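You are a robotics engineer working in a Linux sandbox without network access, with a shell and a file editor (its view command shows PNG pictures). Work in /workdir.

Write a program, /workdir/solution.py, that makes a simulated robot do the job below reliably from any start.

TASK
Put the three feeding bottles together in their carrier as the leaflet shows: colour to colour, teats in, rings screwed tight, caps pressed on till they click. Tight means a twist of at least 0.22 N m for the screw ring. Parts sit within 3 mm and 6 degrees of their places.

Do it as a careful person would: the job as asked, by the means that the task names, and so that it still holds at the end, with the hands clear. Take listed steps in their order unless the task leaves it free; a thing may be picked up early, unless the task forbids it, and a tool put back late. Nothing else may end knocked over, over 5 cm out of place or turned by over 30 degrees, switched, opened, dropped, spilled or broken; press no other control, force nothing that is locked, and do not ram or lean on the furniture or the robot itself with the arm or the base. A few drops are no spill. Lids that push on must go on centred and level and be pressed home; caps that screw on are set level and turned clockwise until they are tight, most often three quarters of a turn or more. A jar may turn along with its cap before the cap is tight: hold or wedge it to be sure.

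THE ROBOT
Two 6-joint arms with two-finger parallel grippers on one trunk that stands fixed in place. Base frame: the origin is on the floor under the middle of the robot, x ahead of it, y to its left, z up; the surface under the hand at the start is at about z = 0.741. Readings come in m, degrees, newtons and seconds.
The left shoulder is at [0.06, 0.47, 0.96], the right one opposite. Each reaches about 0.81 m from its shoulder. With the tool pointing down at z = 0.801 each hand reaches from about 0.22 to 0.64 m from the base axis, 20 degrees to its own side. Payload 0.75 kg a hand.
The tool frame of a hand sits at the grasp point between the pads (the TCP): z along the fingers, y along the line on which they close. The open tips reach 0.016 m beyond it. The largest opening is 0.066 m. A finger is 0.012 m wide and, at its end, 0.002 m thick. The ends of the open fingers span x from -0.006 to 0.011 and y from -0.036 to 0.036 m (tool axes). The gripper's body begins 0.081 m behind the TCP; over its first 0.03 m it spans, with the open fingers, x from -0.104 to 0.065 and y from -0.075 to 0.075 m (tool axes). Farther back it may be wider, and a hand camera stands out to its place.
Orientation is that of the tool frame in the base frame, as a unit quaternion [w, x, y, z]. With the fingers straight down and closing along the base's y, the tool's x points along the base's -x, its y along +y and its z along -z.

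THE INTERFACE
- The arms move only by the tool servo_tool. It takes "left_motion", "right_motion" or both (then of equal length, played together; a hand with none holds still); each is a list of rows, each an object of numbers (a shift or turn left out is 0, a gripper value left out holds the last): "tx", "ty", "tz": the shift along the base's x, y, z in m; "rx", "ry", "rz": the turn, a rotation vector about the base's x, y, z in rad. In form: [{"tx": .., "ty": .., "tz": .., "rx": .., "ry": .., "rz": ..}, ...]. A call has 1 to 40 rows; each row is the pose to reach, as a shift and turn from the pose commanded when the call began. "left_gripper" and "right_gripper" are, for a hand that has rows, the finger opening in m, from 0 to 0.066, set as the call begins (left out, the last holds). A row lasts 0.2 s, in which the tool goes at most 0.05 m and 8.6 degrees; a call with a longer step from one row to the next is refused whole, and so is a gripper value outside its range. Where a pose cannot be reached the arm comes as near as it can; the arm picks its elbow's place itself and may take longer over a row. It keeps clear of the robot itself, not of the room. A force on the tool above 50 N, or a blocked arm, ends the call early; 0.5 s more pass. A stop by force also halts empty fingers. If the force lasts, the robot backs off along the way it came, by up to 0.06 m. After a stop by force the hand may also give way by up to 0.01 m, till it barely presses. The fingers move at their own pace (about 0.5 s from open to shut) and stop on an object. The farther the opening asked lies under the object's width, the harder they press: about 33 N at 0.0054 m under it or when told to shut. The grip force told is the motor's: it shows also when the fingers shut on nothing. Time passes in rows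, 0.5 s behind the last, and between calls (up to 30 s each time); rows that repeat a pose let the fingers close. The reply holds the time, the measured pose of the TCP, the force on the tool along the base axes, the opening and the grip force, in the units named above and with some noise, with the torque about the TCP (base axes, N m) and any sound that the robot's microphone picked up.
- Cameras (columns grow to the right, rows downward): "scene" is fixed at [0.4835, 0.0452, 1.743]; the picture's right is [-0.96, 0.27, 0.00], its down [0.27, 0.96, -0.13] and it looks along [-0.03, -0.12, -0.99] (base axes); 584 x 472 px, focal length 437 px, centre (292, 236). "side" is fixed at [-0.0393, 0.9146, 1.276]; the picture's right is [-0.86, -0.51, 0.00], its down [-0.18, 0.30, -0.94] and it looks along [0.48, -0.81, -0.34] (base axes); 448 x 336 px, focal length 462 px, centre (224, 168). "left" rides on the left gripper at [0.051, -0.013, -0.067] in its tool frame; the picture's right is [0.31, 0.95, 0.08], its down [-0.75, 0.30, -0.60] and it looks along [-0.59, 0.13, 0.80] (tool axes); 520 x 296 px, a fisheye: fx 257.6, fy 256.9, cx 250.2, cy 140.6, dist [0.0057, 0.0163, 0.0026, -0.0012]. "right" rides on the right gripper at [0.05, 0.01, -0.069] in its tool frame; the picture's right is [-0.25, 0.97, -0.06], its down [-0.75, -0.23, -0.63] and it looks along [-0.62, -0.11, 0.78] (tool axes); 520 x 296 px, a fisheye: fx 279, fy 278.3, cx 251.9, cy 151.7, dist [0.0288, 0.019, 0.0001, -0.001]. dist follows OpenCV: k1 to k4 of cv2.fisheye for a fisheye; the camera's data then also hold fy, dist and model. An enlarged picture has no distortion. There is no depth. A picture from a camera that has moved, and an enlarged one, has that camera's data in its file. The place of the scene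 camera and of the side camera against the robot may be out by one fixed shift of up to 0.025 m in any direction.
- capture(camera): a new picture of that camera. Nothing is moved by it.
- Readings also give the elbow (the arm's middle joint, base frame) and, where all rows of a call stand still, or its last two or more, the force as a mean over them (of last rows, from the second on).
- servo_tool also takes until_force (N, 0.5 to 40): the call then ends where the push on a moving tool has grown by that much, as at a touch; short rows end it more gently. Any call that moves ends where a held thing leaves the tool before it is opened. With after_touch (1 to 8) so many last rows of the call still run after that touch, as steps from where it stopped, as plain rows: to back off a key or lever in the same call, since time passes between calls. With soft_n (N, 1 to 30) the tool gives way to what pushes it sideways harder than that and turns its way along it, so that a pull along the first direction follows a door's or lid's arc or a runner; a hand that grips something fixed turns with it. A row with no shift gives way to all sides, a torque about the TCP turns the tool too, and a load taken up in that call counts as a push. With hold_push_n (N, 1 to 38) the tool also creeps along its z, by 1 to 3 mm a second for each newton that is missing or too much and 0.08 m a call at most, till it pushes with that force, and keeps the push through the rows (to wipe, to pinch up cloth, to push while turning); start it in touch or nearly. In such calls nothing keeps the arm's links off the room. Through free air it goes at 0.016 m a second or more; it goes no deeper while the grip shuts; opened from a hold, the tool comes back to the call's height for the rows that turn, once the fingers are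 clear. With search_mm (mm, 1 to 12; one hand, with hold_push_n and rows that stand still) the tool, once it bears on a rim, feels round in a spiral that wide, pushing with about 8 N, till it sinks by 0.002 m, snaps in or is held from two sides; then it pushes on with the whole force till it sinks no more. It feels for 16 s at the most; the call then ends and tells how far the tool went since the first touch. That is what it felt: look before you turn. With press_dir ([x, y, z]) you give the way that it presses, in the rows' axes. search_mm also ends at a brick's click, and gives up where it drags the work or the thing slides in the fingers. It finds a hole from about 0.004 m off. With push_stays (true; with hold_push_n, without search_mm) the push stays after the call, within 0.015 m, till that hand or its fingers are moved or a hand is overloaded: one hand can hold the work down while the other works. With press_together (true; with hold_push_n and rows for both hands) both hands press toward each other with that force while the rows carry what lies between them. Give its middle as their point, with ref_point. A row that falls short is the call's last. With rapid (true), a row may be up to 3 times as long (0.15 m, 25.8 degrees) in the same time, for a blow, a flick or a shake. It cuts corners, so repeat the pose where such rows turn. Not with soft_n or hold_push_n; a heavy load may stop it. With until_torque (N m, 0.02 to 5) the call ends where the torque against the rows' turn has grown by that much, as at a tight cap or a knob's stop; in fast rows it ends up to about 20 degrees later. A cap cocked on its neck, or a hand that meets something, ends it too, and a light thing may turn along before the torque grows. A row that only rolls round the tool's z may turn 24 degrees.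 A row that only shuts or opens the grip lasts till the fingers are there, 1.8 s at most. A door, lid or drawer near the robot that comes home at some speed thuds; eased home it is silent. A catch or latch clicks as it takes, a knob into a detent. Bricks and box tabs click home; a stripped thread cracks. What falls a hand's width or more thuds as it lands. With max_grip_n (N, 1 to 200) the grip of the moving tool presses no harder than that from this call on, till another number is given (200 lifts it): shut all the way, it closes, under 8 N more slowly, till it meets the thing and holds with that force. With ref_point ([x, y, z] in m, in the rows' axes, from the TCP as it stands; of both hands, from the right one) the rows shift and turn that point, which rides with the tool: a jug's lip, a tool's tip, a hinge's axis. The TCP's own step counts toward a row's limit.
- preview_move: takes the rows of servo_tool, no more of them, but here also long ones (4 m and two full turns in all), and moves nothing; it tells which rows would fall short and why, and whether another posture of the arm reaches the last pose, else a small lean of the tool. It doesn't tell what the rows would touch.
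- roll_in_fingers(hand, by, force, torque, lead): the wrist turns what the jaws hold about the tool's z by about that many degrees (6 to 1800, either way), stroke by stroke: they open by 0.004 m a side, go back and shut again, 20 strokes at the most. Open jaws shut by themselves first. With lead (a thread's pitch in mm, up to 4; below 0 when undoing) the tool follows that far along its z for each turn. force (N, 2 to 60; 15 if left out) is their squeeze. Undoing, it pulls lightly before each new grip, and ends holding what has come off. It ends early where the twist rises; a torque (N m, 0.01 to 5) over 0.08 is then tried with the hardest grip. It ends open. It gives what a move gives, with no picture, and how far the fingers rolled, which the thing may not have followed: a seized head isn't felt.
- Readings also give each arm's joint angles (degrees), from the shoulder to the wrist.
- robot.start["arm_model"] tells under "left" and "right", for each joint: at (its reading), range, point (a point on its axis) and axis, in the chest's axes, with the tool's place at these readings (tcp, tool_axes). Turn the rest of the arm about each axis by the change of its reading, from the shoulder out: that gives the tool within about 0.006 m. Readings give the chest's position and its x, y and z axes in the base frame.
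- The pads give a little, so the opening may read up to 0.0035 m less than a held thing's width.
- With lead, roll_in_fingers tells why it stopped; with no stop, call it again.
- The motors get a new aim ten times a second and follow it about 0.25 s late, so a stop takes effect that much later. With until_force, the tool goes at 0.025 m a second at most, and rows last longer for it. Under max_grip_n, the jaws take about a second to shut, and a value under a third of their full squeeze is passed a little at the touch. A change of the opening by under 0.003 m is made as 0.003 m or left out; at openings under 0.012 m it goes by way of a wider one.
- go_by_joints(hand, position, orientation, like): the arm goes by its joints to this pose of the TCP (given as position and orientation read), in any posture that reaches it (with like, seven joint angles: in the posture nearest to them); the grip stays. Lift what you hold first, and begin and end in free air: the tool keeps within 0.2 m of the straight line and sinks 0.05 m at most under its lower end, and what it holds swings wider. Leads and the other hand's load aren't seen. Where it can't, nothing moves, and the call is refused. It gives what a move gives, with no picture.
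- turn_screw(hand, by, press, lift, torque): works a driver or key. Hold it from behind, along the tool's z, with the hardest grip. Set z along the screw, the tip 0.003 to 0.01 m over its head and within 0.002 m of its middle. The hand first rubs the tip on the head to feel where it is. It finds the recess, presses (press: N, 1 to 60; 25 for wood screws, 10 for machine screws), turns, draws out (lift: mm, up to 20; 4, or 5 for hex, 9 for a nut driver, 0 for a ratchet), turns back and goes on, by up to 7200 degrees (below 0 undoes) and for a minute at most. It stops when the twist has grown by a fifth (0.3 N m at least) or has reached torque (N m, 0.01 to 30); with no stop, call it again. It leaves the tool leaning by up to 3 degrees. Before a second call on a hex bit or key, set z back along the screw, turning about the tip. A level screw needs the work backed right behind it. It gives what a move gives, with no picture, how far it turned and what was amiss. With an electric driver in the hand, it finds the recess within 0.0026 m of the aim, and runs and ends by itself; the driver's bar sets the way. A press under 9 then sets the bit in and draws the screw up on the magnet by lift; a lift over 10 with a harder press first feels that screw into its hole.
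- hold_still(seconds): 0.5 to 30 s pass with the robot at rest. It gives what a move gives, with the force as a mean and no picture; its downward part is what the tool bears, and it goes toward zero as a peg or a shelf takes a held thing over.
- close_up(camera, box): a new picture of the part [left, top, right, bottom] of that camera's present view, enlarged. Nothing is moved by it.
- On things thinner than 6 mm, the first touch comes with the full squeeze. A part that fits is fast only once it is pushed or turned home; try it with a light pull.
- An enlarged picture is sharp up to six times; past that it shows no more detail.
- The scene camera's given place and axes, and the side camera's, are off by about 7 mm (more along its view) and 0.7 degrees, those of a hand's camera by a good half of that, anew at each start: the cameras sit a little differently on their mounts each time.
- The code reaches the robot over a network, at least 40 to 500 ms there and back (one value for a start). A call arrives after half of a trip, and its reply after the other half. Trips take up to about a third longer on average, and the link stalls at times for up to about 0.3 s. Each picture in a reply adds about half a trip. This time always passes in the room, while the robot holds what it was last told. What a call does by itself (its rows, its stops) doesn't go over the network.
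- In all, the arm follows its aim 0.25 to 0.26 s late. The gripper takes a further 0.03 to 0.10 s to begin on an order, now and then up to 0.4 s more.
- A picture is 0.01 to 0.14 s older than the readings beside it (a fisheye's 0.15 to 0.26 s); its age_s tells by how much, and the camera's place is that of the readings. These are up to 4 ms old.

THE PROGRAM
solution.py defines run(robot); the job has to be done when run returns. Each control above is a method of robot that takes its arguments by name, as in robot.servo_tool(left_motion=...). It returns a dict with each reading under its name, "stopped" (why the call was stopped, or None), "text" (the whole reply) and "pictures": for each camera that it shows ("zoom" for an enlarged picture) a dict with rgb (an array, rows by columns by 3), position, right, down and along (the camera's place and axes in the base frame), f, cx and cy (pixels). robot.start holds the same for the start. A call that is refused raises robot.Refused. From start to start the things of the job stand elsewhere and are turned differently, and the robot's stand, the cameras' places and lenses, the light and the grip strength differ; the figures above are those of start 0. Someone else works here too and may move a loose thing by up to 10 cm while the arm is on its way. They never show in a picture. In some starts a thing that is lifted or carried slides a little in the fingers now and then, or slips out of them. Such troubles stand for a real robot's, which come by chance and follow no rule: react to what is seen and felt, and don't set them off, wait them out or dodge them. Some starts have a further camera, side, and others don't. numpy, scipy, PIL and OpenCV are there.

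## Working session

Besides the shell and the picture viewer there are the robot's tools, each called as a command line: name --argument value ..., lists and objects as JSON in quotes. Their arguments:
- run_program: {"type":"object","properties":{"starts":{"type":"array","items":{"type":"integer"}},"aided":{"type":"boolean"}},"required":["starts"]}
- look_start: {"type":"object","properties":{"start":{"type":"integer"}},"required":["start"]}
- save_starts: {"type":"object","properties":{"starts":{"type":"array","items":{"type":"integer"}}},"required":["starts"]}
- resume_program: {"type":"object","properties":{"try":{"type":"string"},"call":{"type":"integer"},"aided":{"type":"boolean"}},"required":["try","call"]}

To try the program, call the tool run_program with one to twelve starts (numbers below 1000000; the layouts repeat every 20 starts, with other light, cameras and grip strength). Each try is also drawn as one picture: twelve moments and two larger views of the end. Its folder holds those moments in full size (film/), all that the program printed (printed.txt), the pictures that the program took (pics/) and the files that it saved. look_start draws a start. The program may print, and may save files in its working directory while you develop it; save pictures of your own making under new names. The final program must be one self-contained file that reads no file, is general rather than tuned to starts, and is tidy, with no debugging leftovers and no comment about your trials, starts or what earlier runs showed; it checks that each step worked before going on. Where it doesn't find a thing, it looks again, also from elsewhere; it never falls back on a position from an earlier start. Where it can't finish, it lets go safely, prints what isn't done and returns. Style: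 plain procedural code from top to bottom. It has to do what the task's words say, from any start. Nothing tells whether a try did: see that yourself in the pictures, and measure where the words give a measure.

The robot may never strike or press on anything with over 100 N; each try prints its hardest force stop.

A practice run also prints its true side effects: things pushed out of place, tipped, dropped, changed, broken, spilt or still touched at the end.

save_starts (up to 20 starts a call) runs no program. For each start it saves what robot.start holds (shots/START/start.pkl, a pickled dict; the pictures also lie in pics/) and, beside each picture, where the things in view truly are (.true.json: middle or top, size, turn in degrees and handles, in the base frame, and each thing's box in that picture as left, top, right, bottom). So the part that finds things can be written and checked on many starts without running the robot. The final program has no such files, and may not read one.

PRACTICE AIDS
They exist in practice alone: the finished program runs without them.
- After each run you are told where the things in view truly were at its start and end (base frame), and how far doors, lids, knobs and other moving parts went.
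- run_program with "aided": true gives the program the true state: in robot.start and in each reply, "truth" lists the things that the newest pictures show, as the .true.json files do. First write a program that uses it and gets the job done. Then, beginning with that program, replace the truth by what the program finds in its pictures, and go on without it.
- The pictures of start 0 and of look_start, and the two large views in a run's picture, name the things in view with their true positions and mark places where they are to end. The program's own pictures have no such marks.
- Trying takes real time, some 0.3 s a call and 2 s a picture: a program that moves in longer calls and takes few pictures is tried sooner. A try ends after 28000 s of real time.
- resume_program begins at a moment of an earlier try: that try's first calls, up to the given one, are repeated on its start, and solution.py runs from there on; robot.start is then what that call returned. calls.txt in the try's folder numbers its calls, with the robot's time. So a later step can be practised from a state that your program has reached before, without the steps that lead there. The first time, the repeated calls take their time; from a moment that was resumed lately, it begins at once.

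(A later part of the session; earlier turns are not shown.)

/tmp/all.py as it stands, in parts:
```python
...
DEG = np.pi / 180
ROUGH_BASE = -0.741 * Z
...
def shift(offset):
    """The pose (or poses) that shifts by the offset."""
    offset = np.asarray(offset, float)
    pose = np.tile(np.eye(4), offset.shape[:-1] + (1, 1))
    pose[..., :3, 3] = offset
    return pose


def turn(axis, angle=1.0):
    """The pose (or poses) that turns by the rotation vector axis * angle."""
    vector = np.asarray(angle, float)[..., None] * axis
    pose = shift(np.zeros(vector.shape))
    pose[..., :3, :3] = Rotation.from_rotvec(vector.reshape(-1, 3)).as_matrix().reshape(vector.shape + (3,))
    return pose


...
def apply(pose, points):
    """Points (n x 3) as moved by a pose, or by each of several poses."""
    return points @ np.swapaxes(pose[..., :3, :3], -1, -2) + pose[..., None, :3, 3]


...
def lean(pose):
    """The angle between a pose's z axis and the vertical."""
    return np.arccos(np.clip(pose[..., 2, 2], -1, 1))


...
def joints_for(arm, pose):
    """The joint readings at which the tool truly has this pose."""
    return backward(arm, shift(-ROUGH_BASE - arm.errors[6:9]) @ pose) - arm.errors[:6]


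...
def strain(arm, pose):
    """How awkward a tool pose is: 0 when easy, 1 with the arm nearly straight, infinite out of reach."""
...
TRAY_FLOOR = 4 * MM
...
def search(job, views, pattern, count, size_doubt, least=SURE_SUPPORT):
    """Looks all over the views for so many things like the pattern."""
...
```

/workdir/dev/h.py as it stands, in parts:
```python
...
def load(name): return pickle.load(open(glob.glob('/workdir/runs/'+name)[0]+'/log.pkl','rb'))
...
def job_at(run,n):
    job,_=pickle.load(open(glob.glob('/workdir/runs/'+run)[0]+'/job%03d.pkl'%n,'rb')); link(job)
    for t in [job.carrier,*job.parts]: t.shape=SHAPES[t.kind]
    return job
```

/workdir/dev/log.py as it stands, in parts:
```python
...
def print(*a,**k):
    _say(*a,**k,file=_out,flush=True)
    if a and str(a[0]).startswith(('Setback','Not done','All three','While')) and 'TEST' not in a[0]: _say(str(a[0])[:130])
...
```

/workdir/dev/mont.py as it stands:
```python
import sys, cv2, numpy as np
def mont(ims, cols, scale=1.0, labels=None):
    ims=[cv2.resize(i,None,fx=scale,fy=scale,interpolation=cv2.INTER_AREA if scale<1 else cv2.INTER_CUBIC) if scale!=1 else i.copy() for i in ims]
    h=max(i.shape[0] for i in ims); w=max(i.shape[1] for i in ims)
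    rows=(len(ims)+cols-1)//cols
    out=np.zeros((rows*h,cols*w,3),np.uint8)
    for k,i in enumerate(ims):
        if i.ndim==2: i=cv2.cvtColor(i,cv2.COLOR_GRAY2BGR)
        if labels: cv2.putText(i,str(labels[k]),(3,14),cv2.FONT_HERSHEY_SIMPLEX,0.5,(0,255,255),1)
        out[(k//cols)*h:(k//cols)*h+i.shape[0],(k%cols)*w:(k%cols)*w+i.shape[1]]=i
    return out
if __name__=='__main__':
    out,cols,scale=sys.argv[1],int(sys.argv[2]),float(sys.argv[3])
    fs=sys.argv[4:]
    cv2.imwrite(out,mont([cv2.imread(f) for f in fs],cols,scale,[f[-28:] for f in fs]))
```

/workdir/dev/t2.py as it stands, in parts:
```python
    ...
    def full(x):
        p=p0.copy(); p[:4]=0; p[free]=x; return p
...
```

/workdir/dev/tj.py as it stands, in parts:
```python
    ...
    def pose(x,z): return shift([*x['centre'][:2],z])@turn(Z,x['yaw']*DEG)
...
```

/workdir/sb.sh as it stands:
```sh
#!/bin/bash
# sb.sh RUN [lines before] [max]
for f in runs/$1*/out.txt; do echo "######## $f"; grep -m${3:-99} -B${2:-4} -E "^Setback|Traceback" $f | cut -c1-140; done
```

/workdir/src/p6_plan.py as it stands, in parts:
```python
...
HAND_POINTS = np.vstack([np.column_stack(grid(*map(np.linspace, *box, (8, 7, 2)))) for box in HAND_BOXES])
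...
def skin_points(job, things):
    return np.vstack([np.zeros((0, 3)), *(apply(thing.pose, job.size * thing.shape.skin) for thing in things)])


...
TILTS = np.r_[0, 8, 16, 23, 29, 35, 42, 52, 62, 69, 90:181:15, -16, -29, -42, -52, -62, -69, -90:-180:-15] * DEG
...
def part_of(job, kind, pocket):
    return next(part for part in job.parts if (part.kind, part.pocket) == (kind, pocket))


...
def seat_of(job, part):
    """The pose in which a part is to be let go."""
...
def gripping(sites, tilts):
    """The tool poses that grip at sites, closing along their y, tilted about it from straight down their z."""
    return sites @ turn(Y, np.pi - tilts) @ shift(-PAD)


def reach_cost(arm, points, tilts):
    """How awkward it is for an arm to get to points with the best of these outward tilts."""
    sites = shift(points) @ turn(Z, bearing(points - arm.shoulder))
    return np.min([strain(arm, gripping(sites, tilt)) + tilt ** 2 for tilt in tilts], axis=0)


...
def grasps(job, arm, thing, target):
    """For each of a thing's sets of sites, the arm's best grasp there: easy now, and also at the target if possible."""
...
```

```bash
cd /workdir; for s in 404 406 408 415; do ./sb.sh 050_start$s 6; done
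```

```text
######## runs/050_start404/out.txt
    #271 fit teat sup 0.68 share 0.60 d[-1.2 -0.8  0.6  0.3  0.2 -0. ] E[-1.6  1.6 -0.4] tilt 0/0
      miss [-0.2  1.5  0.7] lean 0.4
==== pink ring call 271 t 491
   grasp right cost 0.66 tilt 8 strain 0.04 crowd 0.12 site 9 hold 8 [ 32.  52.  66.   5.  59. -50.]
    #274 fit ring sup 0.08 share 0.97 d[-1.2  6.6  0.   0.   0.  -0. ] E[12.5 52.3  0.1] tilt 0/0
    #274 fit ring sup 0.08 share 0.97 d[-1.7  7.3  0.   0.   0.  -0. ] E[12.1 53.1  0.1] tilt 0/0
Setback: the pink ring isn't where it was
######## runs/050_start406/out.txt
   tray 0.96#0 0.94#1 next 0.00    #480 fit carrier+ sup 0.81 share 0.73 d[-1.5 -3.8  0.   0.   0.  -1.9] E[-0.4  0.3 -0. ] tilt 0/0 yaw 0
 r 0.92 c 0.84 c 0.82 c 0.82 missing []
==== green ring call 480 t 966
   grasp right cost 0.54 tilt 8 strain 0.00 crowd 0.11 site 8 hold 8 [  23.   36.   98.    9.   48. -108.]
    #482 fit ring sup 0.04 share 0.86 d[-0.9  4.7  0.   0.   0.   0. ] E[-31.7  46.1  -0.3] tilt 0/0
    #482 fit ring sup 0.09 share 0.93 d[-1.5 14.7  0.   0.   0.   0. ] E[-32.4  56.1  -0.3] tilt 0/0
Setback: the green ring isn't where it was
######## runs/050_start408/out.txt
      [637] push 7 roll 107 off[ 2.  -2.1 -4.6 -0.2 -0.2 -0. ] F[ 4. -7. 13.] T0.09 g44.8
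      [638] push 7 roll 118 off[ 1.6 -2.2 -4.7 -0.1 -0.2 -0. ] F[ 5. -8. 14.] T0.09 g44.8
      [639] push 7 roll 128 off[-16.9  10.4  -4.9   0.9   0.    2. ] F[ 0. -3.  2.] T0.04 g44.8
      turned 626 E[ 18.  -14.6  -0.1] tilt 0/0
    #644 fit ring+ sup 0.06 share 0.82 d[-1.5 -1.4 -0.2  0.2 -0.2  0. ] E[16.9 -5.1 -2.3] tilt 5/0
      top 0.02 share 0.83
Setback: the green ring isn't where it was
--
      [781] stopped: ; heard: snap
      [781] push 16 roll -7 off[-0.  -0.1  2.  -0.3  0.1  0. ] F[-2. -2. 14.] T0.02 g13.5
    #785 fit carrier+ sup 0.64 share 0.31 d[-0.1 -0.1  0.   0.   0.   0. ] E[-0.1 -0.4  0.2] tilt 0/0 yaw -0
    #785 fit cap sup 0.56 share 0.79 d[ 0.  -0.2 -1.  -1.4  1.5 -0. ] E[-0.  -0.6 -0.3] tilt 0/2
    #785 fit cap sup 0.71 share 0.64 d[-0.3 -0.9 -0.6  8.6 -2.1  0. ] E[-0.3 -1.3  0. ] tilt 0/9
      miss [ 0.8  0.6 -0.6] lean 8.8
Setback: the blue cap hasn't clicked home
######## runs/050_start415/out.txt
==== pink ring call 273 t 445
   grasp right cost 2.53 tilt 35 strain 0.62 crowd 0.06 site 18 hold 35 [ 32.  65.  42. -26.  46.  43.]
    #276 fit ring sup 0.74 share 0.73 d[-3.2 -0.   0.   0.   0.   0. ] E[-3.   0.  -0.5] tilt 0/0
    #278 fit ring sup 0.70 share 0.74 d[0.1 0.5 0.  0.  0.  0. ] E[-2.9  0.5 -0.5] tilt 0/0
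      [280]  off[ 0.4  0.3  0.4  0.2 -0.   0.3] F[-11.  -6.   2.] T0.12 g66.0
      gap 0.0 force 26
Setback: the fingers shut to 0 mm at the pink ring
```

```bash
cd /workdir; cat runs/050_start402/printed.txt; sed -n '/==== green ring call 541/,$p' runs/050_start402/out.txt | cut -c1-170 | head -50; grep -E "grasp|====" runs/050_start402/out.txt | head -24 | cut -c1-120;  ls -l --time-style=full-iso runs/050_start4*/out.txt | cut -c30-
```

```text
Setback: the fingers shut to 0 mm at the green ring
Setback: no hand can get at the green ring
Setback: no hand can get at the green ring
Setback: no hand can get at the green ring
Setback: no hand can get at the green ring
Setback: no hand can get at the green ring
Setback: no hand can get at the green ring
Setback: no hand can get at the green ring
Setback: no hand can get at the green ring
==== green ring call 541 t 1182
   grasp right cost 4.48 tilt 42 strain 0.24 crowd 0.44 site 19 hold 42 [ 29.  61.  54.  39.  35. -57.]
    #543 fit ring sup 0.92 share 0.70 d[-0.3 -0.9  0.   0.   0.  -0. ] E[-0.2 -0.8  0.2] tilt 0/0
    #545 fit ring sup 0.91 share 0.65 d[-0.3  0.4  0.   0.   0.  -0. ] E[-0.6 -0.4  0.2] tilt 0/0
      [547]  off[ 0.3  0.5  0.2 -0.1  0.3  0.1] F[-10.  -6.   3.] T-0.13 g65.8
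      gap 0.0 force 26
Setback: the fingers shut to 0 mm at the green ring
     at call 548
   tray 0.96#0 0.94#1 next 0.00    #557 fit carrier+ sup 0.79 share 0.83 d[-0.  0.  0.  0.  0.  0.] E[ 0.5 -0.7  0. ] tilt 0/0 yaw 0
 c 0.07 c 0.03 c 0.19   ring 0.97#0 next 0.00   cap 0.84#1 0.84#0 0.75#2 next 0.00 missing []
==== green ring call 557 t 1216
      attitudes [(0.96, 2, -162), (0.96, 2, -166), (0.83, 1, -166), (0.8, 177, 18), (0.61, 3, -158), (0.43, 130, 29)]
   grasp right cost 193.82 tilt 71 strain 0.08 crowd 22.26 site 19 hold 69 [  39.   66.   62. -155.   22.  161.]
Setback: no hand can get at the green ring
     at call 563
   tray 0.96#0 0.95#1 next 0.00    #572 fit carrier+ sup 0.79 share 0.83 d[0.1 0.  0.  0.  0.  0. ] E[ 0.4 -0.7  0. ] tilt 0/0 yaw 0
 r 0.97 c 0.85 c 0.86 c 0.84 missing []
==== green ring call 572 t 1254
   grasp right cost 195.96 tilt 71 strain 0.07 crowd 22.72 site 19 hold 69 [  39.   66.   63. -157.   22.  162.]
Setback: no hand can get at the green ring
     at call 572
   tray 0.96#0 0.95#1 next 0.00    #577 fit carrier+ sup 0.78 share 0.83 d[-0.1  0.   0.   0.   0.  -0. ] E[ 0.4 -0.7  0. ] tilt 0/0 yaw 0
 r 0.97 c 0.89 c 0.85 c 0.85 missing []
==== green ring call 577 t 1254
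   grasp right cost 195.74 tilt 71 strain 0.07 crowd 22.37 site 19 hold 69 [  39.   66.   63. -158.   21.  163.]
Setback: no hand can get at the green ring
     at call 577
   tray 0.96#0 0.95#1 next 0.00    #582 fit carrier+ sup 0.78 share 0.83 d[-0. -0.  0.  0.  0.  0.] E[ 0.4 -0.7  0. ] tilt 0/0 yaw 0
 r 0.96 c 0.84 c 0.86 c 0.85 missing []
==== green ring call 582 t 1254
   grasp right cost 9.69 tilt 53 strain 0.29 crowd 1.30 site 19 hold 52 [ 34.  65.  52.  45.  15. -50.]
Setback: no hand can get at the green ring
     at call 582
   tray 0.96#0 0.95#1 next 0.00    #587 fit carrier+ sup 0.78 share 0.83 d[-0. -0.  0.  0.  0. -0.] E[ 0.4 -0.7  0. ] tilt 0/0 yaw 0
 r 0.97 c 0.89 c 0.84 c 0.85 missing []
==== green ring call 587 t 1254
   grasp right cost 9.62 tilt 53 strain 0.29 crowd 1.27 site 19 hold 52 [ 34.  65.  52.  46.  15. -51.]
Setback: no hand can get at the green ring
     at call 587
   tray 0.96#0 0.95#1 next 0.00    #592 fit carrier+ sup 0.79 share 0.83 d[ 0.  -0.1  0.   0.   0.   0. ] E[ 0.5 -0.7  0. ] tilt 0/0 yaw 0
 r 0.98 c 0.86 c 0.86 c 0.85 missing []
==== green ring call 592 t 1254
   grasp right cost 10.07 tilt 53 strain 0.30 crowd 1.24 site 19 hold 52 [ 33.  65.  51.  47.  16. -54.]
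Setback: no hand can get at the green ring
     at call 592
   tray 0.96#0 0.95#1 next 0.00    #597 fit carrier+ sup 0.78 share 0.83 d[-0.   0.1  0.   0.   0.  -0. ] E[ 0.4 -0.7  0. ] tilt 0/0 yaw 0
 r 0.96 c 0.88 c 0.86 c 0.84 missing []
==== green ring call 597 t 1254
   grasp right cost 9.58 tilt 53 strain 0.30 crowd 1.24 site 19 hold 52 [ 33.  65.  51.  47.  16. -54.]
Setback: no hand can get at the green ring
==== carrier call 48 t 131
   grasp left cost 0.46 tilt 23 strain 0.01 crowd 0.00 site 23 hold 23 [-32.  50.  69.  -5.  39.   6.]
==== pink bottle call 89 t 250
   grasp left cost 0.23 tilt 16 strain 0.00 crowd 0.00 site 60 hold 16 [-15.  23. 109.  20.  46. -88.]
==== blue bottle call 123 t 316
   grasp left cost 0.01 tilt 0 strain 0.00 crowd 0.00 site 60 hold 0 [-18.  17. 117.  -2.  47.   6.]
==== green bottle call 155 t 366
   grasp left cost 0.01 tilt 0 strain 0.00 crowd 0.00 site 60 hold 0 [-8. 40. 76. -2. 65. 31.]
==== pink teat call 188 t 419
   grasp left cost 0.23 tilt 23 strain 0.00 crowd 0.00 site 33 hold 23 [-26.  21. 121.  -7.  15.   7.]
==== blue teat call 216 t 464
   grasp left cost 0.02 tilt 8 strain 0.00 crowd 0.00 site 33 hold 8 [-19.  30. 101.  -4.  42.  11.]
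==== green teat call 244 t 510
   grasp left cost 0.03 tilt 8 strain 0.00 crowd 0.00 site 33 hold 8 [-16.  45.  72.  -2.  56.  -1.]
==== pink ring call 275 t 565
   grasp right cost 0.13 tilt 16 strain 0.03 crowd 0.00 site 9 hold 16 [34. 51. 66. -2. 48. 10.]
==== blue ring call 409 t 864
   grasp right cost 1.43 tilt 8 strain 0.00 crowd 0.16 site 19 hold 8 [40. 42. 82. -4. 50. 29.]
==== green ring call 541 t 1182
   grasp right cost 4.48 tilt 42 strain 0.24 crowd 0.44 site 19 hold 42 [ 29.  61.  54.  39.  35. -57.]
==== green ring call 557 t 1216
   grasp right cost 193.82 tilt 71 strain 0.08 crowd 22.26 site 19 hold 69 [  39.   66.   62. -155.   22.  161.]
==== green ring call 572 t 1254
   grasp right cost 195.96 tilt 71 strain 0.07 crowd 22.72 site 19 hold 69 [  39.   66.   63. -157.   22.  162.]
5 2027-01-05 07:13:30.340901622 +0000 runs/050_start400/out.txt
3 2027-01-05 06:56:21.568858230 +0000 runs/050_start402/out.txt
5 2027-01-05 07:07:16.652885860 +0000 runs/050_start403/out.txt
3 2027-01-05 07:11:31.516896610 +0000 runs/050_start404/out.txt
3 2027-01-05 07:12:20.640898682 +0000 runs/050_start405/out.txt
9 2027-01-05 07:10:03.536892899 +0000 runs/050_start406/out.txt
9 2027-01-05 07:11:44.756897169 +0000 runs/050_start407/out.txt
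2 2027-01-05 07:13:41.080902075 +0000 runs/050_start408/out.txt
3 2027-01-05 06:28:06.948786754 +0000 runs/050_start410/out.txt
3 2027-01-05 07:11:16.264895967 +0000 runs/050_start415/out.txt
0 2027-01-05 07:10:54.332895042 +0000 runs/050_start419/out.txt
```

```bash
cd /workdir; python3 dev/mont.py v/a.png 3 0.9 runs/050_start402/f541.jpg runs/050_start402/f557.jpg runs/050_start402/pics/655_scene.png runs/050_start402/f543.jpg runs/050_start402/f545.jpg runs/050_start415/f278.jpg; cat src/p2*
```

```text
# ---------------------------------------------------------------- shapes

COLOURS = ("pink", "blue", "green")
LIGHT = X
TINTS = {"pink": np.array([0, 1.0, -0.09]), "blue": np.array([0, -0.14, -0.99]),
         "green": np.array([0, -0.74, 0.67]), "yellow": np.array([0, 0.14, 0.99]),
         "brown": np.array([0, 0.45, 0.89]), "white": np.zeros(3)}
POCKET_PITCH = 78.1


def loop(height, half, corner=None, stretch=0.0):
    """Points round a level circle, or round a square (stretched along x) with round corners; given in mm."""
    corner = half if corner is None else corner
    outward = turn(Z, np.arange(3.75, 360, 7.5) * DEG)[:, :3, 0]
    return (np.sign(outward) * [half - corner + stretch, half - corner, 0] + corner * outward + height * Z) * MM


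def make_shape(profile, contrast, marks=(), stretch=0.0, cut_off=False):
    """A body from its loops, bottom to top. A contrast tells how much lighter and how much more of its own
    colour the inside of an edge is; a mark is a further loop that shows, with its contrast and any other tint.
    A mark at the very bottom shows only from below."""
    here = np.array([loop(*row, stretch=stretch) for row in profile])
    there = np.roll(here, -1, 1)
    walls = np.cross(there[1:] - here[:-1], here[1:] - there[:-1])
    lid = np.broadcast_to(Z, here[:1].shape)
    faces = np.concatenate([-lid, walls, walls[-1:] if cut_off else lid])
    starts, ends, lefts, rights = (np.concatenate(pair).reshape(-1, 3) for pair in (
        (here, here[:-1]), (there, here[1:]), (faces[1:], np.roll(walls, 1, 1)), (faces[:-1], walls)))
    heights, halves, corners = np.array([(row[0], row[1], row[-1]) for row in profile]).T * MM
    dense = np.vstack([*np.linspace(starts, ends, 30), *(mark[0] for mark in marks)])
    skin = dense[np.unique(np.round(dense / (6 * MM)), axis=0, return_index=True)[1]]
    return Record(heights=heights, halves=halves, corners=corners, stretch=stretch * MM, height=heights[-1],
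                  radius=norm(starts[:, :2], axis=1).max(), angular=(corners < halves).any(),
                  skin=skin, starts=starts, ends=ends, lefts=lefts, rights=rights, contrast=contrast, marks=marks)


SHAPES = {
    "tray": make_shape([(0, 101.5, 9), (11.4, 101.5, 9), (11.5, 97.5, 5)], (-0.7, 0.5), stretch=23.5),
    "carrier": make_shape(
        [(0, 42.3, 14.6), (34.7, 42.3, 14.6), (36, 41, 13.3)], (0.5, 0), stretch=77.4,
        marks=[(loop(36, half, 0.565 * half) + (place - 1) * POCKET_PITCH * MM * X, (0, 0), sign * TINTS[colour])
               for place, colour in enumerate(COLOURS) for half, sign in ((33.8, 1.8), (28.7, -1.8))]),
    "bottle": make_shape(
        [(0, 23.4, 12.5), (3, 26, 14), (70.6, 26, 14), (76, 24.7, 15), (81, 21.9, 19), (84, 20), (97, 20)], (0.5, 0.5),
        marks=[(loop(97, 20), (1, 0), 0), (loop(97, 16.9), (-1, 0), 0),
               (loop(30, 26, 14), (0, 1.5), 0), (loop(40, 26, 14), (0, -1.5), 0)]),
    "teat": make_shape(
        [(0, 14.2), (6.6, 15.2), (6.7, 19.9), (8.6, 19.9), (8.7, 15.9), (13, 15.9), (19, 14.3), (24, 10.6), (27, 5.7),
         (34, 5.7), (37, 6), (40.5, 4.5), (42, 2)], (0.5, 0.8)),
    "ring": make_shape(
        [(0, 25.6), (14, 25.6), (15, 24.4), (15.1, 21.8), (20, 21.8), (21, 20.5)], (0.1, 1),
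        marks=[(loop(21, 16.2), (-1, 0), 0), (loop(0, 20.3)[::-1], (-1, 0), 0)]),
    "cap": make_shape(
        [(0, 24.7), (19, 24.3), (29.8, 21), (36, 12.9), (38, 1.5)], (0.3, 0.7),
        marks=[(loop(7.1, 24.7), (0.5, -1.5), 0), (loop(0, 22)[::-1], (-1, 0), 0)]),
    "finger": make_shape([(0, 1, 0.2), (97, 17.6, 0.2)], (-1, 0), stretch=2),
    "fingertip": make_shape([(0, 1, 0.05), (35, 7, 0.05)], (-1, 0), stretch=2, cut_off=True),
}


def make_thing(kind, colour, pose, pocket=None):
    """A part belongs in or over the pocket of some colour, and is aboard once it has been let go there."""
    return Record(identity=object(), kind=kind, colour=colour, shape=SHAPES[kind], pose=pose,
                  pocket=pocket, tumbled=False, aboard=False, turned=0.0, twists=[0.0], done=False)


def copy_of(thing, pose):
    return Record(**{**vars(thing), "identity": object(), "pose": pose})


def name_of(thing):
    return f"{thing.pocket} {thing.kind}" if thing.pocket else thing.kind


def resting(job, thing, attitudes):
    """The poses in which a thing, in these attitudes, just touches the table."""
    return shift(-job.size * apply(attitudes, thing.shape.starts).min(-2) * Z) @ attitudes


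def set_poses(things, poses):
    for thing, pose in zip(things, poses):
        thing.pose = pose


def point_of(job, thing, height):
    """The point of a thing's axis at this height of its shape."""
    return thing.pose[:3, 3] + job.size * height * thing.pose[:3, 2]


def middle_of(job, thing):
    return point_of(job, thing, thing.shape.height / 2)


def distance_to_thing(job, thing, points):
    """About how far points are outside a thing; below zero inside it."""
    shape = thing.shape
    x, y, z = np.moveaxis(apply(inv(thing.pose), points), -1, 0) / job.size
    corner = np.interp(z, shape.heights, shape.corners)
    flat = np.interp(z, shape.heights, shape.halves) - corner
    sideways = np.hypot(np.maximum(abs(x) - flat - shape.stretch, 0), np.maximum(abs(y) - flat, 0)) - corner
    return job.size * np.maximum(sideways, np.maximum(-z, z - shape.height))


def fingers(job, tool, gap, kind="finger"):
    """A hand's two fingers as things; their poses skew the shape into a finger's wedge."""
    wedges = [[[1.615, 0, -0.076, 3.4 * MM], [0, -1, 0.2685 * side, (gap / 2 + MM) * side],
               [0, 0, -1, 15.6 * MM], [0, 0, 0, 1]] for side in (1, -1)]
    return [make_thing(kind, "white", tool @ wedge / [job.size, job.size, job.size, 1]) for wedge in wedges]


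# ---------------------------------------------------------------- pictures

def make_view(job, picture, arm=None):
    rgb = picture["rgb"].astype(np.float32) / 255
    view = Record(
        rgb=rgb, lab=cv2.cvtColor(rgb, cv2.COLOR_RGB2Lab), extent=np.array(rgb.shape[1::-1]),
        focus=np.array([picture["f"], picture.get("fy", picture["f"])]),
        centre=np.array([picture["cx"], picture["cy"]]) - 0.5, bend=picture.get("dist"),
        told=told_camera_pose(picture), arm=arm, slack=np.zeros(6), sightings=[])
    if arm:
        view.joints, view.gap = joints_now(job, arm), gap_now(job, arm)
    view.pose = camera_pose(job, view)
    return view


def camera_in_tool(arm):
    return twist(arm.errors[9:]) @ arm.mount


def camera_pose(job, view):
    if view.arm:
        return true_pose(view.arm, view.joints) @ camera_in_tool(view.arm) @ twist(view.slack)
    return shift(ROUGH_BASE + job.scene_errors[:3] + view.told[:3, 3]) @ turn(job.scene_errors[3:]) \
        @ shift(-view.told[:3, 3]) @ view.told


def hand_view(job, arm):
    arm.last_view = make_view(job, job.robot.capture(camera=arm.side)["pictures"][arm.side], arm)
    return arm.last_view


def pixels(view, points, pose=np.eye(4)):
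    """Where points, moved by the pose or by each of several poses, lie in the picture."""
    local = apply(inv(view.pose) @ pose, points)
    if view.bend is None:
        gain = 1 / local[..., 2]
    else:
        aside = np.hypot(local[..., 0], local[..., 1]) + 1e-12
        angle = np.arctan2(aside, local[..., 2])
        gain = angle * np.polyval([*view.bend[::-1], 1], np.minimum(angle ** 2, 2.5)) / aside
    return view.centre + view.focus * gain[..., None] * local[..., :2]


def in_picture(view, spots):
    return ((spots > 3) & (spots < view.extent - 4)).all(-1)


def sample(image, spots):
    """An image's values at rows of pixel positions."""
    return cv2.remap(image, spots.astype(np.float32), None, cv2.INTER_LINEAR, borderMode=cv2.BORDER_REPLICATE)


def unblocked(job, points, rays, things):
    """Which of the rays from the points pass all the things."""
    free = np.ones(len(points), bool)
    for thing in things:
        reach = job.size * np.hypot(thing.shape.radius, thing.shape.height / 2) + 2 * MM
        towards = middle_of(job, thing) - points
        along = dot(towards, rays)
        near = free & (along + reach > 2 * MM) & (dot(towards, towards) - along ** 2 < reach ** 2)
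        if near.any():
            way = np.geomspace(np.maximum(along[near] - reach, 1.5 * MM), along[near] + reach, 24)
            distances = distance_to_thing(job, thing, points[near] + way[..., None] * rays[near])
            free[near] = distances.min(0) > (1 * MM if thing.kind == "finger" else -0.7 * MM)
    return free


def outline(job, view, thing, things, count=100):
    """Evenly spread points of the edges that a thing shows, with the direction to their inside in the picture."""
    shape = thing.shape
    towards = (inv(thing.pose) @ view.pose)[:3, 3] / job.size - shape.starts
    left, right = (towards * shape.lefts).sum(1) > 0, (towards * shape.rights).sum(1) > 0
    pieces = [(shape.starts[left > right], shape.ends[left > right], shape.contrast, 0),
              (shape.ends[right > left], shape.starts[right > left], shape.contrast, 0)]
    pieces += [(points, np.roll(points, -1, 0), contrast, tint) for points, contrast, tint in shape.marks
               if points[0, 2] > 0 or towards[0, 2] < 0]
    starts, ends, contrasts = np.concatenate([
        np.broadcast_arrays(first, second, light * LIGHT + own * TINTS[thing.colour] + tint)
        for first, second, (light, own), tint in pieces], 1)
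    spans = pixels(view, job.size * ends, thing.pose) - pixels(view, job.size * starts, thing.pose)
    lengths = norm(spans, axis=1) + 1e-9
    places = np.interp((np.arange(count) + 0.5) / count, np.r_[0, np.cumsum(lengths)] / lengths.sum(),
                       np.arange(len(lengths) + 1))
    edge = places.astype(int)
    points = starts[edge] + (places - edge)[:, None] * (ends - starts)[edge]
    marked = edge >= (left != right).sum()
    placed = apply(thing.pose, job.size * points)
    rays = unit(view.pose[:3, 3] - placed)
    distinct = marked | unblocked(job, placed, -rays, [thing])
    seen = distinct & in_picture(view, pixels(view, placed))
    seen[seen] = unblocked(job, placed[seen], rays[seen], things)
    inward = spans[:, ::-1] * [1, -1] / lengths[:, None]
    return Record(thing=thing, points=points[seen], inward=inward[edge[seen]], contrasts=contrasts[edge[seen]],
                  marked=marked[seen], share=seen.sum() / max(distinct.sum(), 1), spacing=lengths.sum() / count)
```

View /workdir/v/a.png

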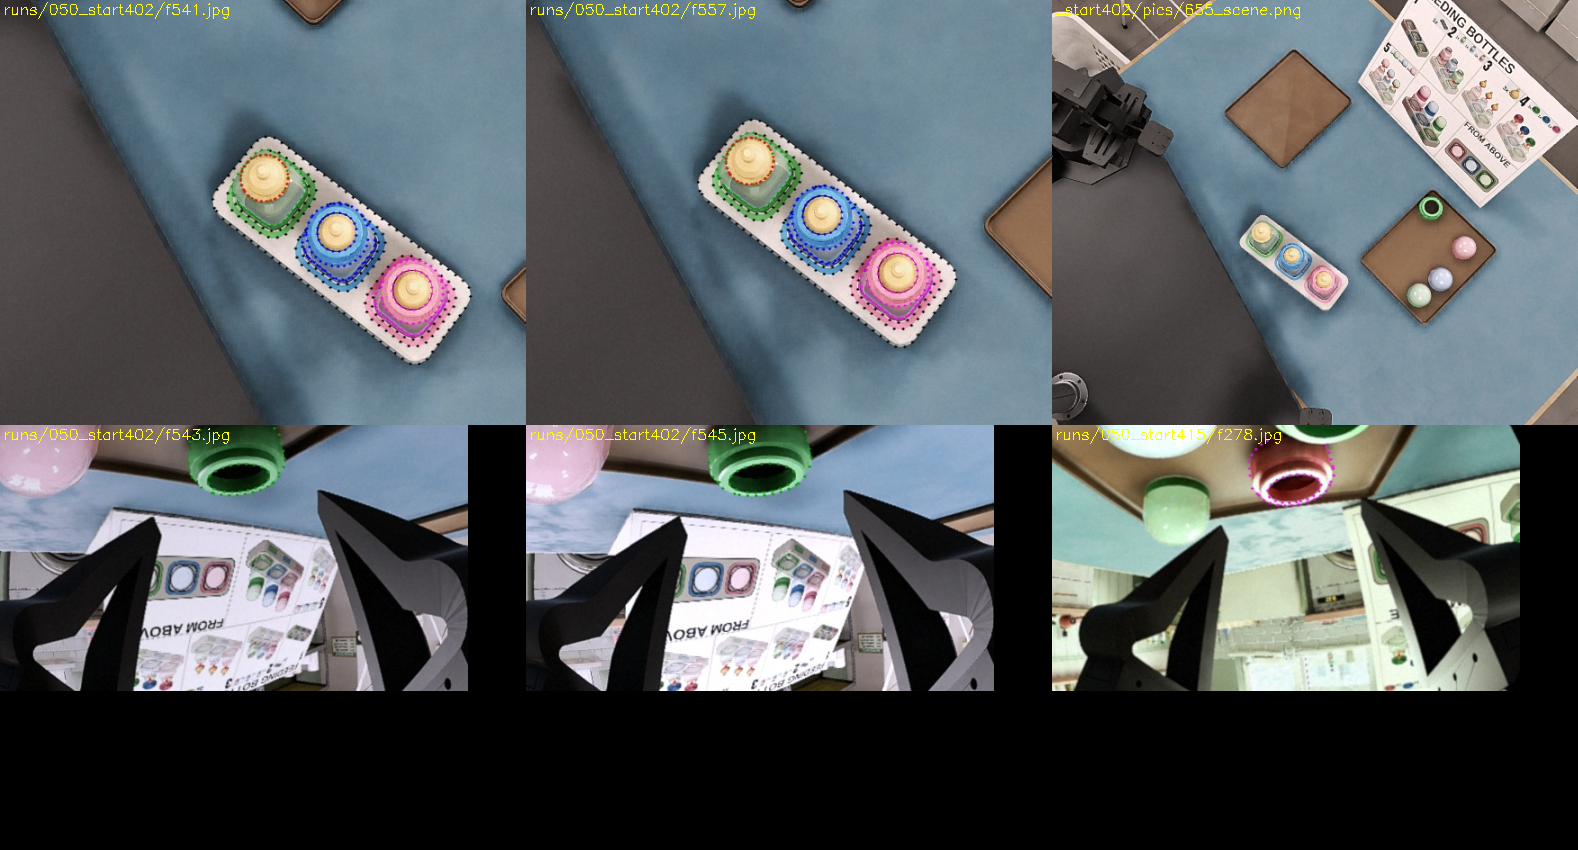

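```bash
cd /workdir; cat dev/h.py; cat > dev/g1.py <<'E'
exec(open('/workdir/dev/h.py').read())
import sys
job=job_at(sys.argv[1],int(sys.argv[2]))
ring=part_of(job,'ring',sys.argv[3]); print(ring.pose[:3,3],job.size)
L=job.leaflet; d=norm(L-ring.pose[:3,3],axis=1); print(len(L),(L[np.argsort(d)[:5]]*1000).round())
im=np.full((600,1200,3),255,np.uint8)
def P(p,c,r=1):
    for q in p:
        cv2.circle(im,(int(300-q[1]*600),int(600-q[0]*600)),r,c,-1)
        cv2.circle(im,(int(600+(q[0]-.2)*700),int(550-q[2]*700)),r,c,-1)
P(L,(0,0,255),2); P(skin_points(job,job.trays),(0,120,120)); P(skin_points(job,job.things),(0,160,0))
for arm in job.arms:
    P([arm.shoulder+ROUGH_BASE],(0,0,0),5)
    for pl in grasps(job,arm,ring,seat_of(job,ring)):
        print(arm.side,'cost %.2f'%pl.cost,'tilt %.0f'%(180-lean(pl.tool)/DEG),'strain %.2f'%strain(arm,pl.tool),(joints_for(arm,pl.tool)/DEG).round(), 'dist %.3f'%norm((ring.pose[:3,3]-arm.shoulder)[:2]))
        if pl.cost<1000: P(apply(pl.tool,HAND_POINTS),(255,0,0))
    print([ (round(t/DEG),round(float(reach_cost(arm,ring.pose[:3,3]+.008*Z,[t])-t*t),2)) for t in TILTS[:10]])
cv2.imwrite('/workdir/v/a.png',im)
E
python3 dev/g1.py 050_start402 541 green; python3 dev/g1.py 050_start415 273 pink;  python3 dev/g1.py 050_start402 572 green
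```

```text
import sys,pickle,glob,time,os
sys.path.insert(0,'/workdir/dev')
from mont import mont
_src=''.join(open(f).read() for f in sorted(glob.glob('/workdir/src/p*.py'))); open('/tmp/all.py','w').write(_src)
exec(compile(_src,'/tmp/all.py','exec'))
np.set_printoptions(precision=2,suppress=True,linewidth=220)
KIND={'bottle carrier':'carrier','feeding bottle':'bottle','bottle teat':'teat','screw ring':'ring','teat cap':'cap'}
def load(name): return pickle.load(open(glob.glob('/workdir/runs/'+name)[0]+'/log.pkl','rb'))
def shots(L):
    """(index, camera, picture, last reading)"""
    last=L[0][2]
    for i,(n,kw,r) in enumerate(L):
        if n in('capture','close_up'):
            (cam,pic),=r['pictures'].items(); yield i,cam,pic,last
        elif 'left_position' in r: last=r
def dots(view,sets,k=2,im=None):
    if im is None: im=cv2.resize((view.rgb[...,::-1]*255).astype(np.uint8),None,fx=k,fy=k,interpolation=cv2.INTER_CUBIC)
    for P,col in sets:
        for p in P:
            if abs(p).max()<3000: cv2.circle(im,tuple(int(x) for x in np.round(((p+.5)*k-.5)*16)),18,col,-1,cv2.LINE_AA,4)
    return im
def fake_job(L):
    S=list(shots(L)); z=iter([s for s in S if s[1]=='zoom'])
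    robot=Record(capture=lambda camera:{'pictures':{'scene':S[0][2]}},close_up=lambda camera,box:{'pictures':{'zoom':next(z)[2]}})
    job=Record(size=1.0,errors=np.zeros(36),scene_errors=np.zeros(6),robot=robot,things=[],chance=np.random.default_rng(0),reading=L[0][2],arms=[make_arm(L[0][2],h) for h in('left','right')])
    link(job); return job
def link(job): job.arms[0].errors,job.arms[1].errors,job.scene_errors=np.split(job.errors,[15,30])
def fake_survey(job):
    whole,views=scene_views(job); busy=CELLS[job.table.busy]
    d=np.array([norm((pixels(v,busy)-v.extent/2)/v.extent,axis=1) for v in views]).argmin(0)
    for k,v in enumerate(views): v.cells=busy[d==k]
    for k in('ring','carrier','teat','bottle','cap'):
        f=search(job,views,[make_thing(k,c,None) for c in dict(teat=['yellow']*3,carrier=['white']).get(k,COLOURS)],STANDING[k],dict(ring=.05,carrier=.02).get(k,.012))
        if k in('ring','carrier'): job.size*=np.mean([p.larger for p in f])
    return whole,views
BGR=dict(brown=(0,255,255),pink=(255,0,255),blue=(255,0,0),green=(0,160,0),yellow=(0,0,255),white=(0,0,0))
def overlay(job,v,k=1.5,things=None): return dots(v,[(pixels(v,job.size*l.points,l.thing.pose),BGR[l.thing.colour]) for l in outlines(job,v,things or job.things,50)],k)
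STARTS=(100,101,102,103,104,105,106,107,108,109,110,16)
def note_fit(*a): pass
def note_move(*a): pass
def true_of(*a): return ''
def job_at(run,n):
    job,_=pickle.load(open(glob.glob('/workdir/runs/'+run)[0]+'/job%03d.pkl'%n,'rb')); link(job)
    for t in [job.carrier,*job.parts]: t.shape=SHAPES[t.kind]
    return job
[ 0.62 -0.07  0.  ] 1.0369372962871486
529 [[744. -41.  15.]
 [743. -27.  18.]
 [731.   4.  10.]
 [754. -57.  26.]
 [742. -12.  20.]]
left cost inf tilt 0 strain inf [-43.  75.  17.  -2.  88. -45.] dist 0.782
left cost inf tilt 0 strain inf [-43.  74.  17.  -2.  89. -45.] dist 0.782
[(0, inf), (8, inf), (16, inf), (23, inf), (29, inf), (35, inf), (42, inf), (52, inf), (62, inf), (69, inf)]
right cost 6.78 tilt 42 strain 0.17 [ 40.  61.  57. -35.  29.  53.] dist 0.688
right cost 4.48 tilt 42 strain 0.24 [ 29.  61.  54.  39.  35. -57.] dist 0.688
[(0, inf), (8, inf), (16, inf), (23, inf), (29, 0.7), (35, 0.29), (42, 0.09), (52, inf), (62, inf), (69, inf)]
[ 0.67 -0.15  0.  ] 0.995640799319538
434 [[ 761.  -83.   10.]
 [ 771.  -96.   20.]
 [ 780. -109.   30.]
 [ 759.  -68.   12.]
 [ 769.  -81.   23.]]
left cost inf tilt 0 strain inf [-46.  75.  17.   1.  86. -42.] dist 0.873
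left cost inf tilt 0 strain inf [-46.  74.  17.   1.  86. -42.] dist 0.873
[(0, inf), (8, inf), (16, inf), (23, inf), (29, inf), (35, inf), (42, inf), (52, inf), (62, inf), (69, inf)]
right cost 3.56 tilt 35 strain 0.63 [ 32.  66.  42. -27.  45.  44.] dist 0.686
right cost 2.53 tilt 35 strain 0.62 [ 32.  65.  42. -26.  46.  43.] dist 0.686
[(0, inf), (8, inf), (16, inf), (23, inf), (29, 0.68), (35, 0.28), (42, 0.09), (52, inf), (62, inf), (69, inf)]
[ 0.65 -0.03  0.  ] 1.0369372962871486
529 [[731.   4.  10.]
 [743. -27.  18.]
 [730.  18.  12.]
 [744. -41.  15.]
 [742. -12.  20.]]
left cost inf tilt 2 strain inf [-40.  75.  17.  -1.  88. -42.] dist 0.772
left cost inf tilt 2 strain inf [-40.  74.  17.  -1.  88. -42.] dist 0.772
[(0, inf), (8, inf), (16, inf), (23, inf), (29, inf), (35, inf), (42, inf), (52, inf), (62, inf), (69, inf)]
right cost inf tilt 2 strain inf [36. 75. 17.  0. 87. 37.] dist 0.733
right cost 196.02 tilt 71 strain 0.07 [  39.   66.   63. -157.   22.  162.] dist 0.733
[(0, inf), (8, inf), (16, inf), (23, inf), (29, inf), (35, inf), (42, inf), (52, inf), (62, inf), (69, inf)]
```

View /workdir/v/a.png

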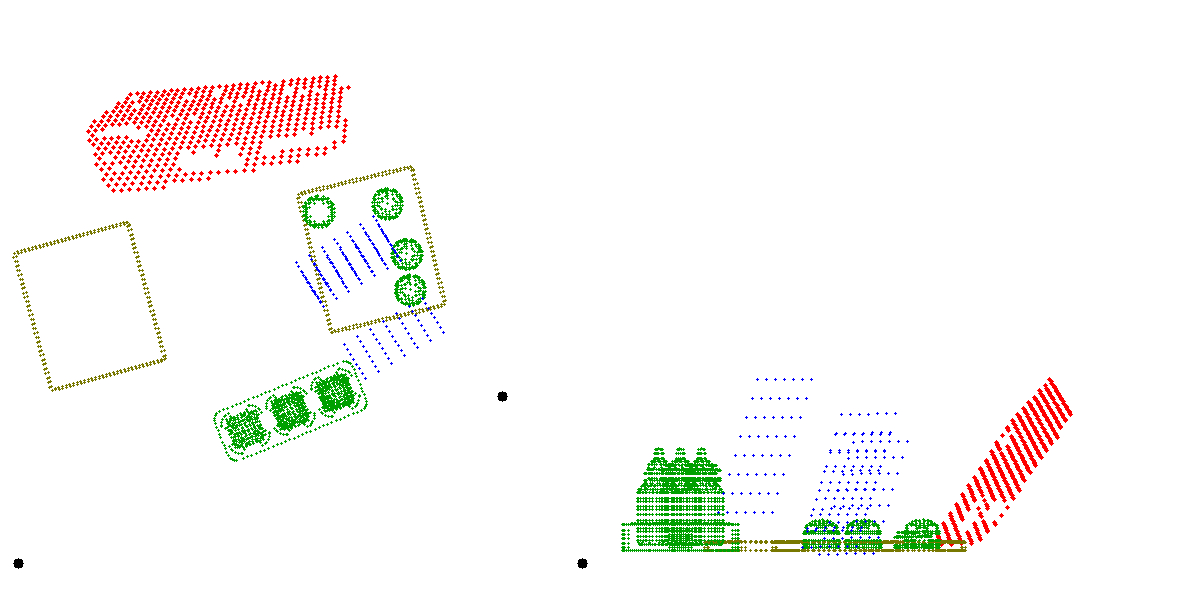

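```bash
cd /workdir; cat > dev/gs.py <<'E'
import re,glob,collections,sys
S=collections.defaultdict(list)
for f in sorted(glob.glob('/workdir/runs/0*/out.txt')):
    if int(f.split('/')[3][:3])<int(sys.argv[1]): continue
    kind=None;g=None
    for l in open(f):
        m=re.match(r'==== (\w+ )?(\w+) call',l)
        if m: kind=m[2];g=None
        m=re.search(r'grasp \w+ cost ([\d.]+) tilt (\d+).*site (\d+) hold (\d+)',l)
        if m: g=(float(m[1]),int(m[2]),int(m[3]),int(m[4]))
        m=re.match(r'\s+gap ([\d.]+)',l)
        if m and g:
            if abs(g[1]-g[3])<4: S[kind,(g[2]+1)//5*5 if kind in('ring',) else 0,min([0,8,16,23,29,35,42,47,52],key=lambda t:abs(t-g[1]))].append(float(m[1]))
            g=None
for k in sorted(S): print(k,len(S[k]),'empty',sum(x<2 for x in S[k]),end=' | ')
E
python3 dev/gs.py 30; cat > dev/g2.py <<'E'
exec(open('/workdir/dev/h.py').read())
job=job_at('050_start402',572); arm=job.arms[1]; print(arm.limits.T/DEG,arm.upper,arm.fore,arm.hand,arm.crook/DEG,arm.errors[:6]/DEG,TRAY_FLOOR)
for d in (.64,.67,.70,.72,.735,.75,.765):
    p=arm.shoulder*[1,1,0]+d*turn(Z,35*DEG)[:3,0]+.016*Z
    s=shift(p)@turn(Z,35*DEG)
    print(d,*['%d:(%.0f %.0f %.0f)'%(t,*((joints_for(arm,gripping(s,t*DEG))-[0,0,arm.crook,0,0,0])/DEG)[[1,2,4]]) for t in (23,29,35,42,47,52,57)])
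E
python3 dev/g2.py
```

```text
('bottle', 0, 0) 10 empty 0 | ('bottle', 0, 8) 7 empty 0 | ('bottle', 0, 16) 11 empty 0 | ('bottle', 0, 23) 3 empty 0 | ('bottle', 0, 29) 2 empty 0 | ('bottle', 0, 42) 1 empty 0 | ('cap', 0, 0) 7 empty 0 | ('cap', 0, 8) 5 empty 0 | ('cap', 0, 16) 7 empty 0 | ('cap', 0, 23) 8 empty 0 | ('cap', 0, 29) 5 empty 0 | ('carrier', 0, 8) 2 empty 0 | ('carrier', 0, 16) 1 empty 0 | ('carrier', 0, 23) 4 empty 0 | ('carrier', 0, 35) 3 empty 0 | ('carrier', 0, 42) 1 empty 0 | ('ring', 5, 0) 1 empty 0 | ('ring', 5, 8) 5 empty 0 | ('ring', 5, 16) 13 empty 0 | ('ring', 5, 23) 2 empty 0 | ('ring', 5, 29) 3 empty 0 | ('ring', 10, 0) 2 empty 0 | ('ring', 10, 8) 2 empty 0 | ('ring', 10, 16) 6 empty 0 | ('ring', 10, 23) 1 empty 0 | ('ring', 10, 29) 2 empty 0 | ('ring', 15, 8) 1 empty 0 | ('ring', 15, 16) 2 empty 0 | ('ring', 15, 23) 2 empty 0 | ('ring', 15, 29) 1 empty 0 | ('ring', 15, 35) 2 empty 1 | ('ring', 15, 42) 1 empty 0 | ('ring', 20, 8) 1 empty 0 | ('ring', 20, 23) 2 empty 1 | ('ring', 20, 29) 2 empty 0 | ('ring', 20, 42) 1 empty 1 | ('teat', 0, 0) 7 empty 0 | ('teat', 0, 8) 7 empty 0 | ('teat', 0, 16) 10 empty 1 | ('teat', 0, 23) 7 empty 0 | ('teat', 0, 29) 5 empty 0 | ('teat', 0, 35) 3 empty 0 | [[-175. -104.    2. -175. -105. -175.]
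 [ 175.   70.  178.  175.  126.  175.]] 0.30591052613468533 0.30000176666146483 0.19968334933088436 11.238203722574061 [ 0.22 -0.06  0.15 -0.71 -1.04 -1.19] 0.004
0.64 23:(56 45 45) 29:(53 54 33) 35:(51 62 22) 42:(49 69 10) 47:(49 73 1) 52:(49 76 9) 57:(50 78 18)
0.67 23:(65 27 54) 29:(60 40 40) 35:(57 50 29) 42:(54 58 16) 47:(54 62 7) 52:(54 66 4) 57:(54 69 12)
0.7 23:(76 6 65) 29:(71 18 52) 35:(64 34 37) 42:(61 45 22) 47:(59 50 13) 52:(59 55 4) 57:(59 58 6)
0.72 23:(76 6 65) 29:(77 6 58) 35:(73 16 46) 42:(66 33 28) 47:(64 41 18) 52:(63 46 9) 57:(62 50 2)
0.735 23:(76 6 65) 29:(77 6 58) 35:(78 6 51) 42:(72 22 34) 47:(68 32 23) 52:(66 38 13) 57:(66 43 4)
0.75 23:(76 6 65) 29:(77 6 58) 35:(78 6 51) 42:(80 6 42) 47:(74 19 29) 52:(71 29 18) 57:(70 35 8)
0.765 23:(76 6 65) 29:(77 6 58) 35:(78 6 51) 42:(79 6 42) 47:(81 6 36) 52:(78 13 26) 57:(75 24 14)
```

```bash
cd /workdir; grep -A26 -B9 "\[639\]" runs/050_start408/out.txt | cut -c1-150; python3 - <<'E'
import pickle, numpy as np
np.set_printoptions(precision=1,suppress=True,linewidth=200)
L=pickle.load(open('runs/050_start408/log.pkl','rb'))
for i in range(637,642):
    n,k,r=L[i]
    s=[x for x in k if 'motion' in x][0].split('_')[0]
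    print(i,s,np.array(r[s+'_position'])*1000,r[s+'_joint angles'],r[s+'_torque'],np.array(list(k[s+'_motion'][-1].values()))*[1e3,1e3,1e3,57,57,57])
E
```

```text
      [630] push 7 roll 36 off[ 2.8 -1.3 -4.1 -0.1 -0.1 -0.2] F[ 3. -1.  9.] T0.06 g44.8
      [631] push 7 roll 46 off[ 3.  -1.5 -4.  -0.1 -0.2 -0.2] F[ 4. -3.  9.] T0.02 g44.8
      [632] push 7 roll 56 off[ 2.9 -2.  -4.1  0.  -0.3 -0.2] F[ 6.  1. 12.] T0.04 g44.8
      [633] push 7 roll 66 off[ 2.6 -2.5 -3.9 -0.2 -0.2 -0.2] F[ 5. -1.  7.] T0.08 g44.8
      [634] push 7 roll 77 off[ 2.3 -2.6 -4.  -0.2 -0.2 -0.1] F[ 4. -5.  6.] T0.14 g44.8
      [635] push 7 roll 87 off[ 2.3 -2.3 -4.2 -0.4 -0.1 -0.1] F[ 5. -4. 10.] T0.10 g44.8
      [636] push 7 roll 97 off[ 2.2 -2.1 -4.3 -0.3 -0.2 -0. ] F[ 4. -7. 14.] T0.07 g44.8
      [637] push 7 roll 107 off[ 2.  -2.1 -4.6 -0.2 -0.2 -0. ] F[ 4. -7. 13.] T0.09 g44.8
      [638] push 7 roll 118 off[ 1.6 -2.2 -4.7 -0.1 -0.2 -0. ] F[ 5. -8. 14.] T0.09 g44.8
      [639] push 7 roll 128 off[-16.9  10.4  -4.9   0.9   0.    2. ] F[ 0. -3.  2.] T0.04 g44.8
      turned 626 E[ 18.  -14.6  -0.1] tilt 0/0
    #644 fit ring+ sup 0.06 share 0.82 d[-1.5 -1.4 -0.2  0.2 -0.2  0. ] E[16.9 -5.1 -2.3] tilt 5/0
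      top 0.02 share 0.83
Setback: the green ring isn't where it was
     at call 644
   tray 0.95#0 0.92#1 next 0.00    #653 fit carrier+ sup 0.80 share 0.78 d[  4.1 -13.2   0.    0.    0.   -7.3] E[ 0.3 -0.3  0.2] tilt 0/0 yaw 0
 c 0.88 c 0.93 c 0.91 missing []
==== green ring call 653 t 1202
    #655 fit ring+ sup 0.85 share 0.96 d[ 0.9  0.3  0.6 -0.1 -0.   0. ] E[-0.5 -0.3 -0.7] tilt 0/0
      top 0.87 share 0.96
 (0.4 1.0 10.0|2) (-0.0 0.3 5.1|3) (-0.4 -0.4 -0.1|2)
      gap 45.2 force 33
      [660] push 7 roll -157 off[-0.2 -0.1 -1.1  0.2 -0.1  0. ] F[ 1.  2. 14.] T0.02 g45.2
      [661] push 7 roll -147 off[-0.3 -0.2 -1.1 -0.   0.   0. ] F[-0.  1.  8.] T0.03 g45.2
      [662] push 7 roll -137 off[-0.4 -0.1 -1.1  0.  -0.   0.1] F[-1.  2.  7.] T0.08 g45.2
      [663] push 7 roll -127 off[-0.4  0.  -1.2  0.  -0.1  0.1] F[0. 1. 7.] T0.04 g45.2
      [664] push 7 roll -117 off[-0.4  0.2 -1.3  0.   0.1 -0.1] F[0. 2. 7.] T0.06 g45.2
      [665] push 7 roll -106 off[-0.5  0.4 -1.4 -0.1 -0.1  0.2] F[-2. -2.  8.] T0.02 g45.2
      [666] push 7 roll -97 off[-0.7  0.4 -1.5 -0.1  0.   0.1] F[-1. -1.  8.] T0.05 g45.2
      [667] push 7 roll -86 off[-0.5  0.7 -1.7  0.2 -0.1  0.1] F[-0.  3. 14.] T0.07 g45.2
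      [668] push 7 roll -77 off[-0.4  0.6 -1.7  0.1  0.   0. ] F[1. 5. 9.] T0.07 g45.2
      [669] push 7 roll -67 off[ 0.   0.1 -1.7  0.2  0.1 -0.2] F[-0.  3.  6.] T0.05 g45.2
      [670] push 7 roll -57 off[-0.2  0.2 -1.8 -0.1 -0.2  0.3] F[-2.  2.  7.] T0.06 g45.2
      [671] push 7 roll -46 off[ 0.2  0.1 -1.9 -0.2 -0.1  0.1] F[-1.  0.  7.] T0.06 g45.2
      [672] push 7 roll -36 off[ 0.4  0.4 -2.  -0.   0.2 -0.2] F[0. 4. 9.] T0.07 g45.2
      [673] push 7 roll -27 off[ 0.3  0.5 -2.2  0.   0.1 -0.1] F[2. 5. 9.] T0.06 g45.2
637 right [276.3 -65.6 844.2] [61.3, 29.5, 0.0, 90.0, 1.4, 61.1, 107.2] [-0.48, -0.03, 0.09] [ -1.    1.3   1.2   0.1   0.2 -10.1]
638 right [275.9 -65.7 844.1] [61.4, 29.3, 0.0, 90.3, 1.4, 60.7, 117.6] [-0.72, 0.09, 0.09] [ -0.8   1.6   0.7   0.    0.1 -10.1]
639 right [257.5 -53.2 844. ] [63.9, 29.4, 0.0, 90.3, 2.1, 59.9, 128.4] [-0.04, -0.19, 0.04] [  0.2  -0.    1.2  -0.4   0.3 -10.2]
640 right [257.7 -53.2 844.1] [63.8, 29.4, 0.0, 90.3, 2.3, 59.9, 128.2] [-0.13, -0.17, -0.01] [ 3.4  3.4 10.2  1.3 -0.8  0.1]
641 right [254.9 -52.  843.9] [64.1, 29.4, 0.0, 90.3, 2.4, 59.9, 128.2] [-0.04, 0.02, 0.02] [0. 0. 0. 0. 0. 0.]
```

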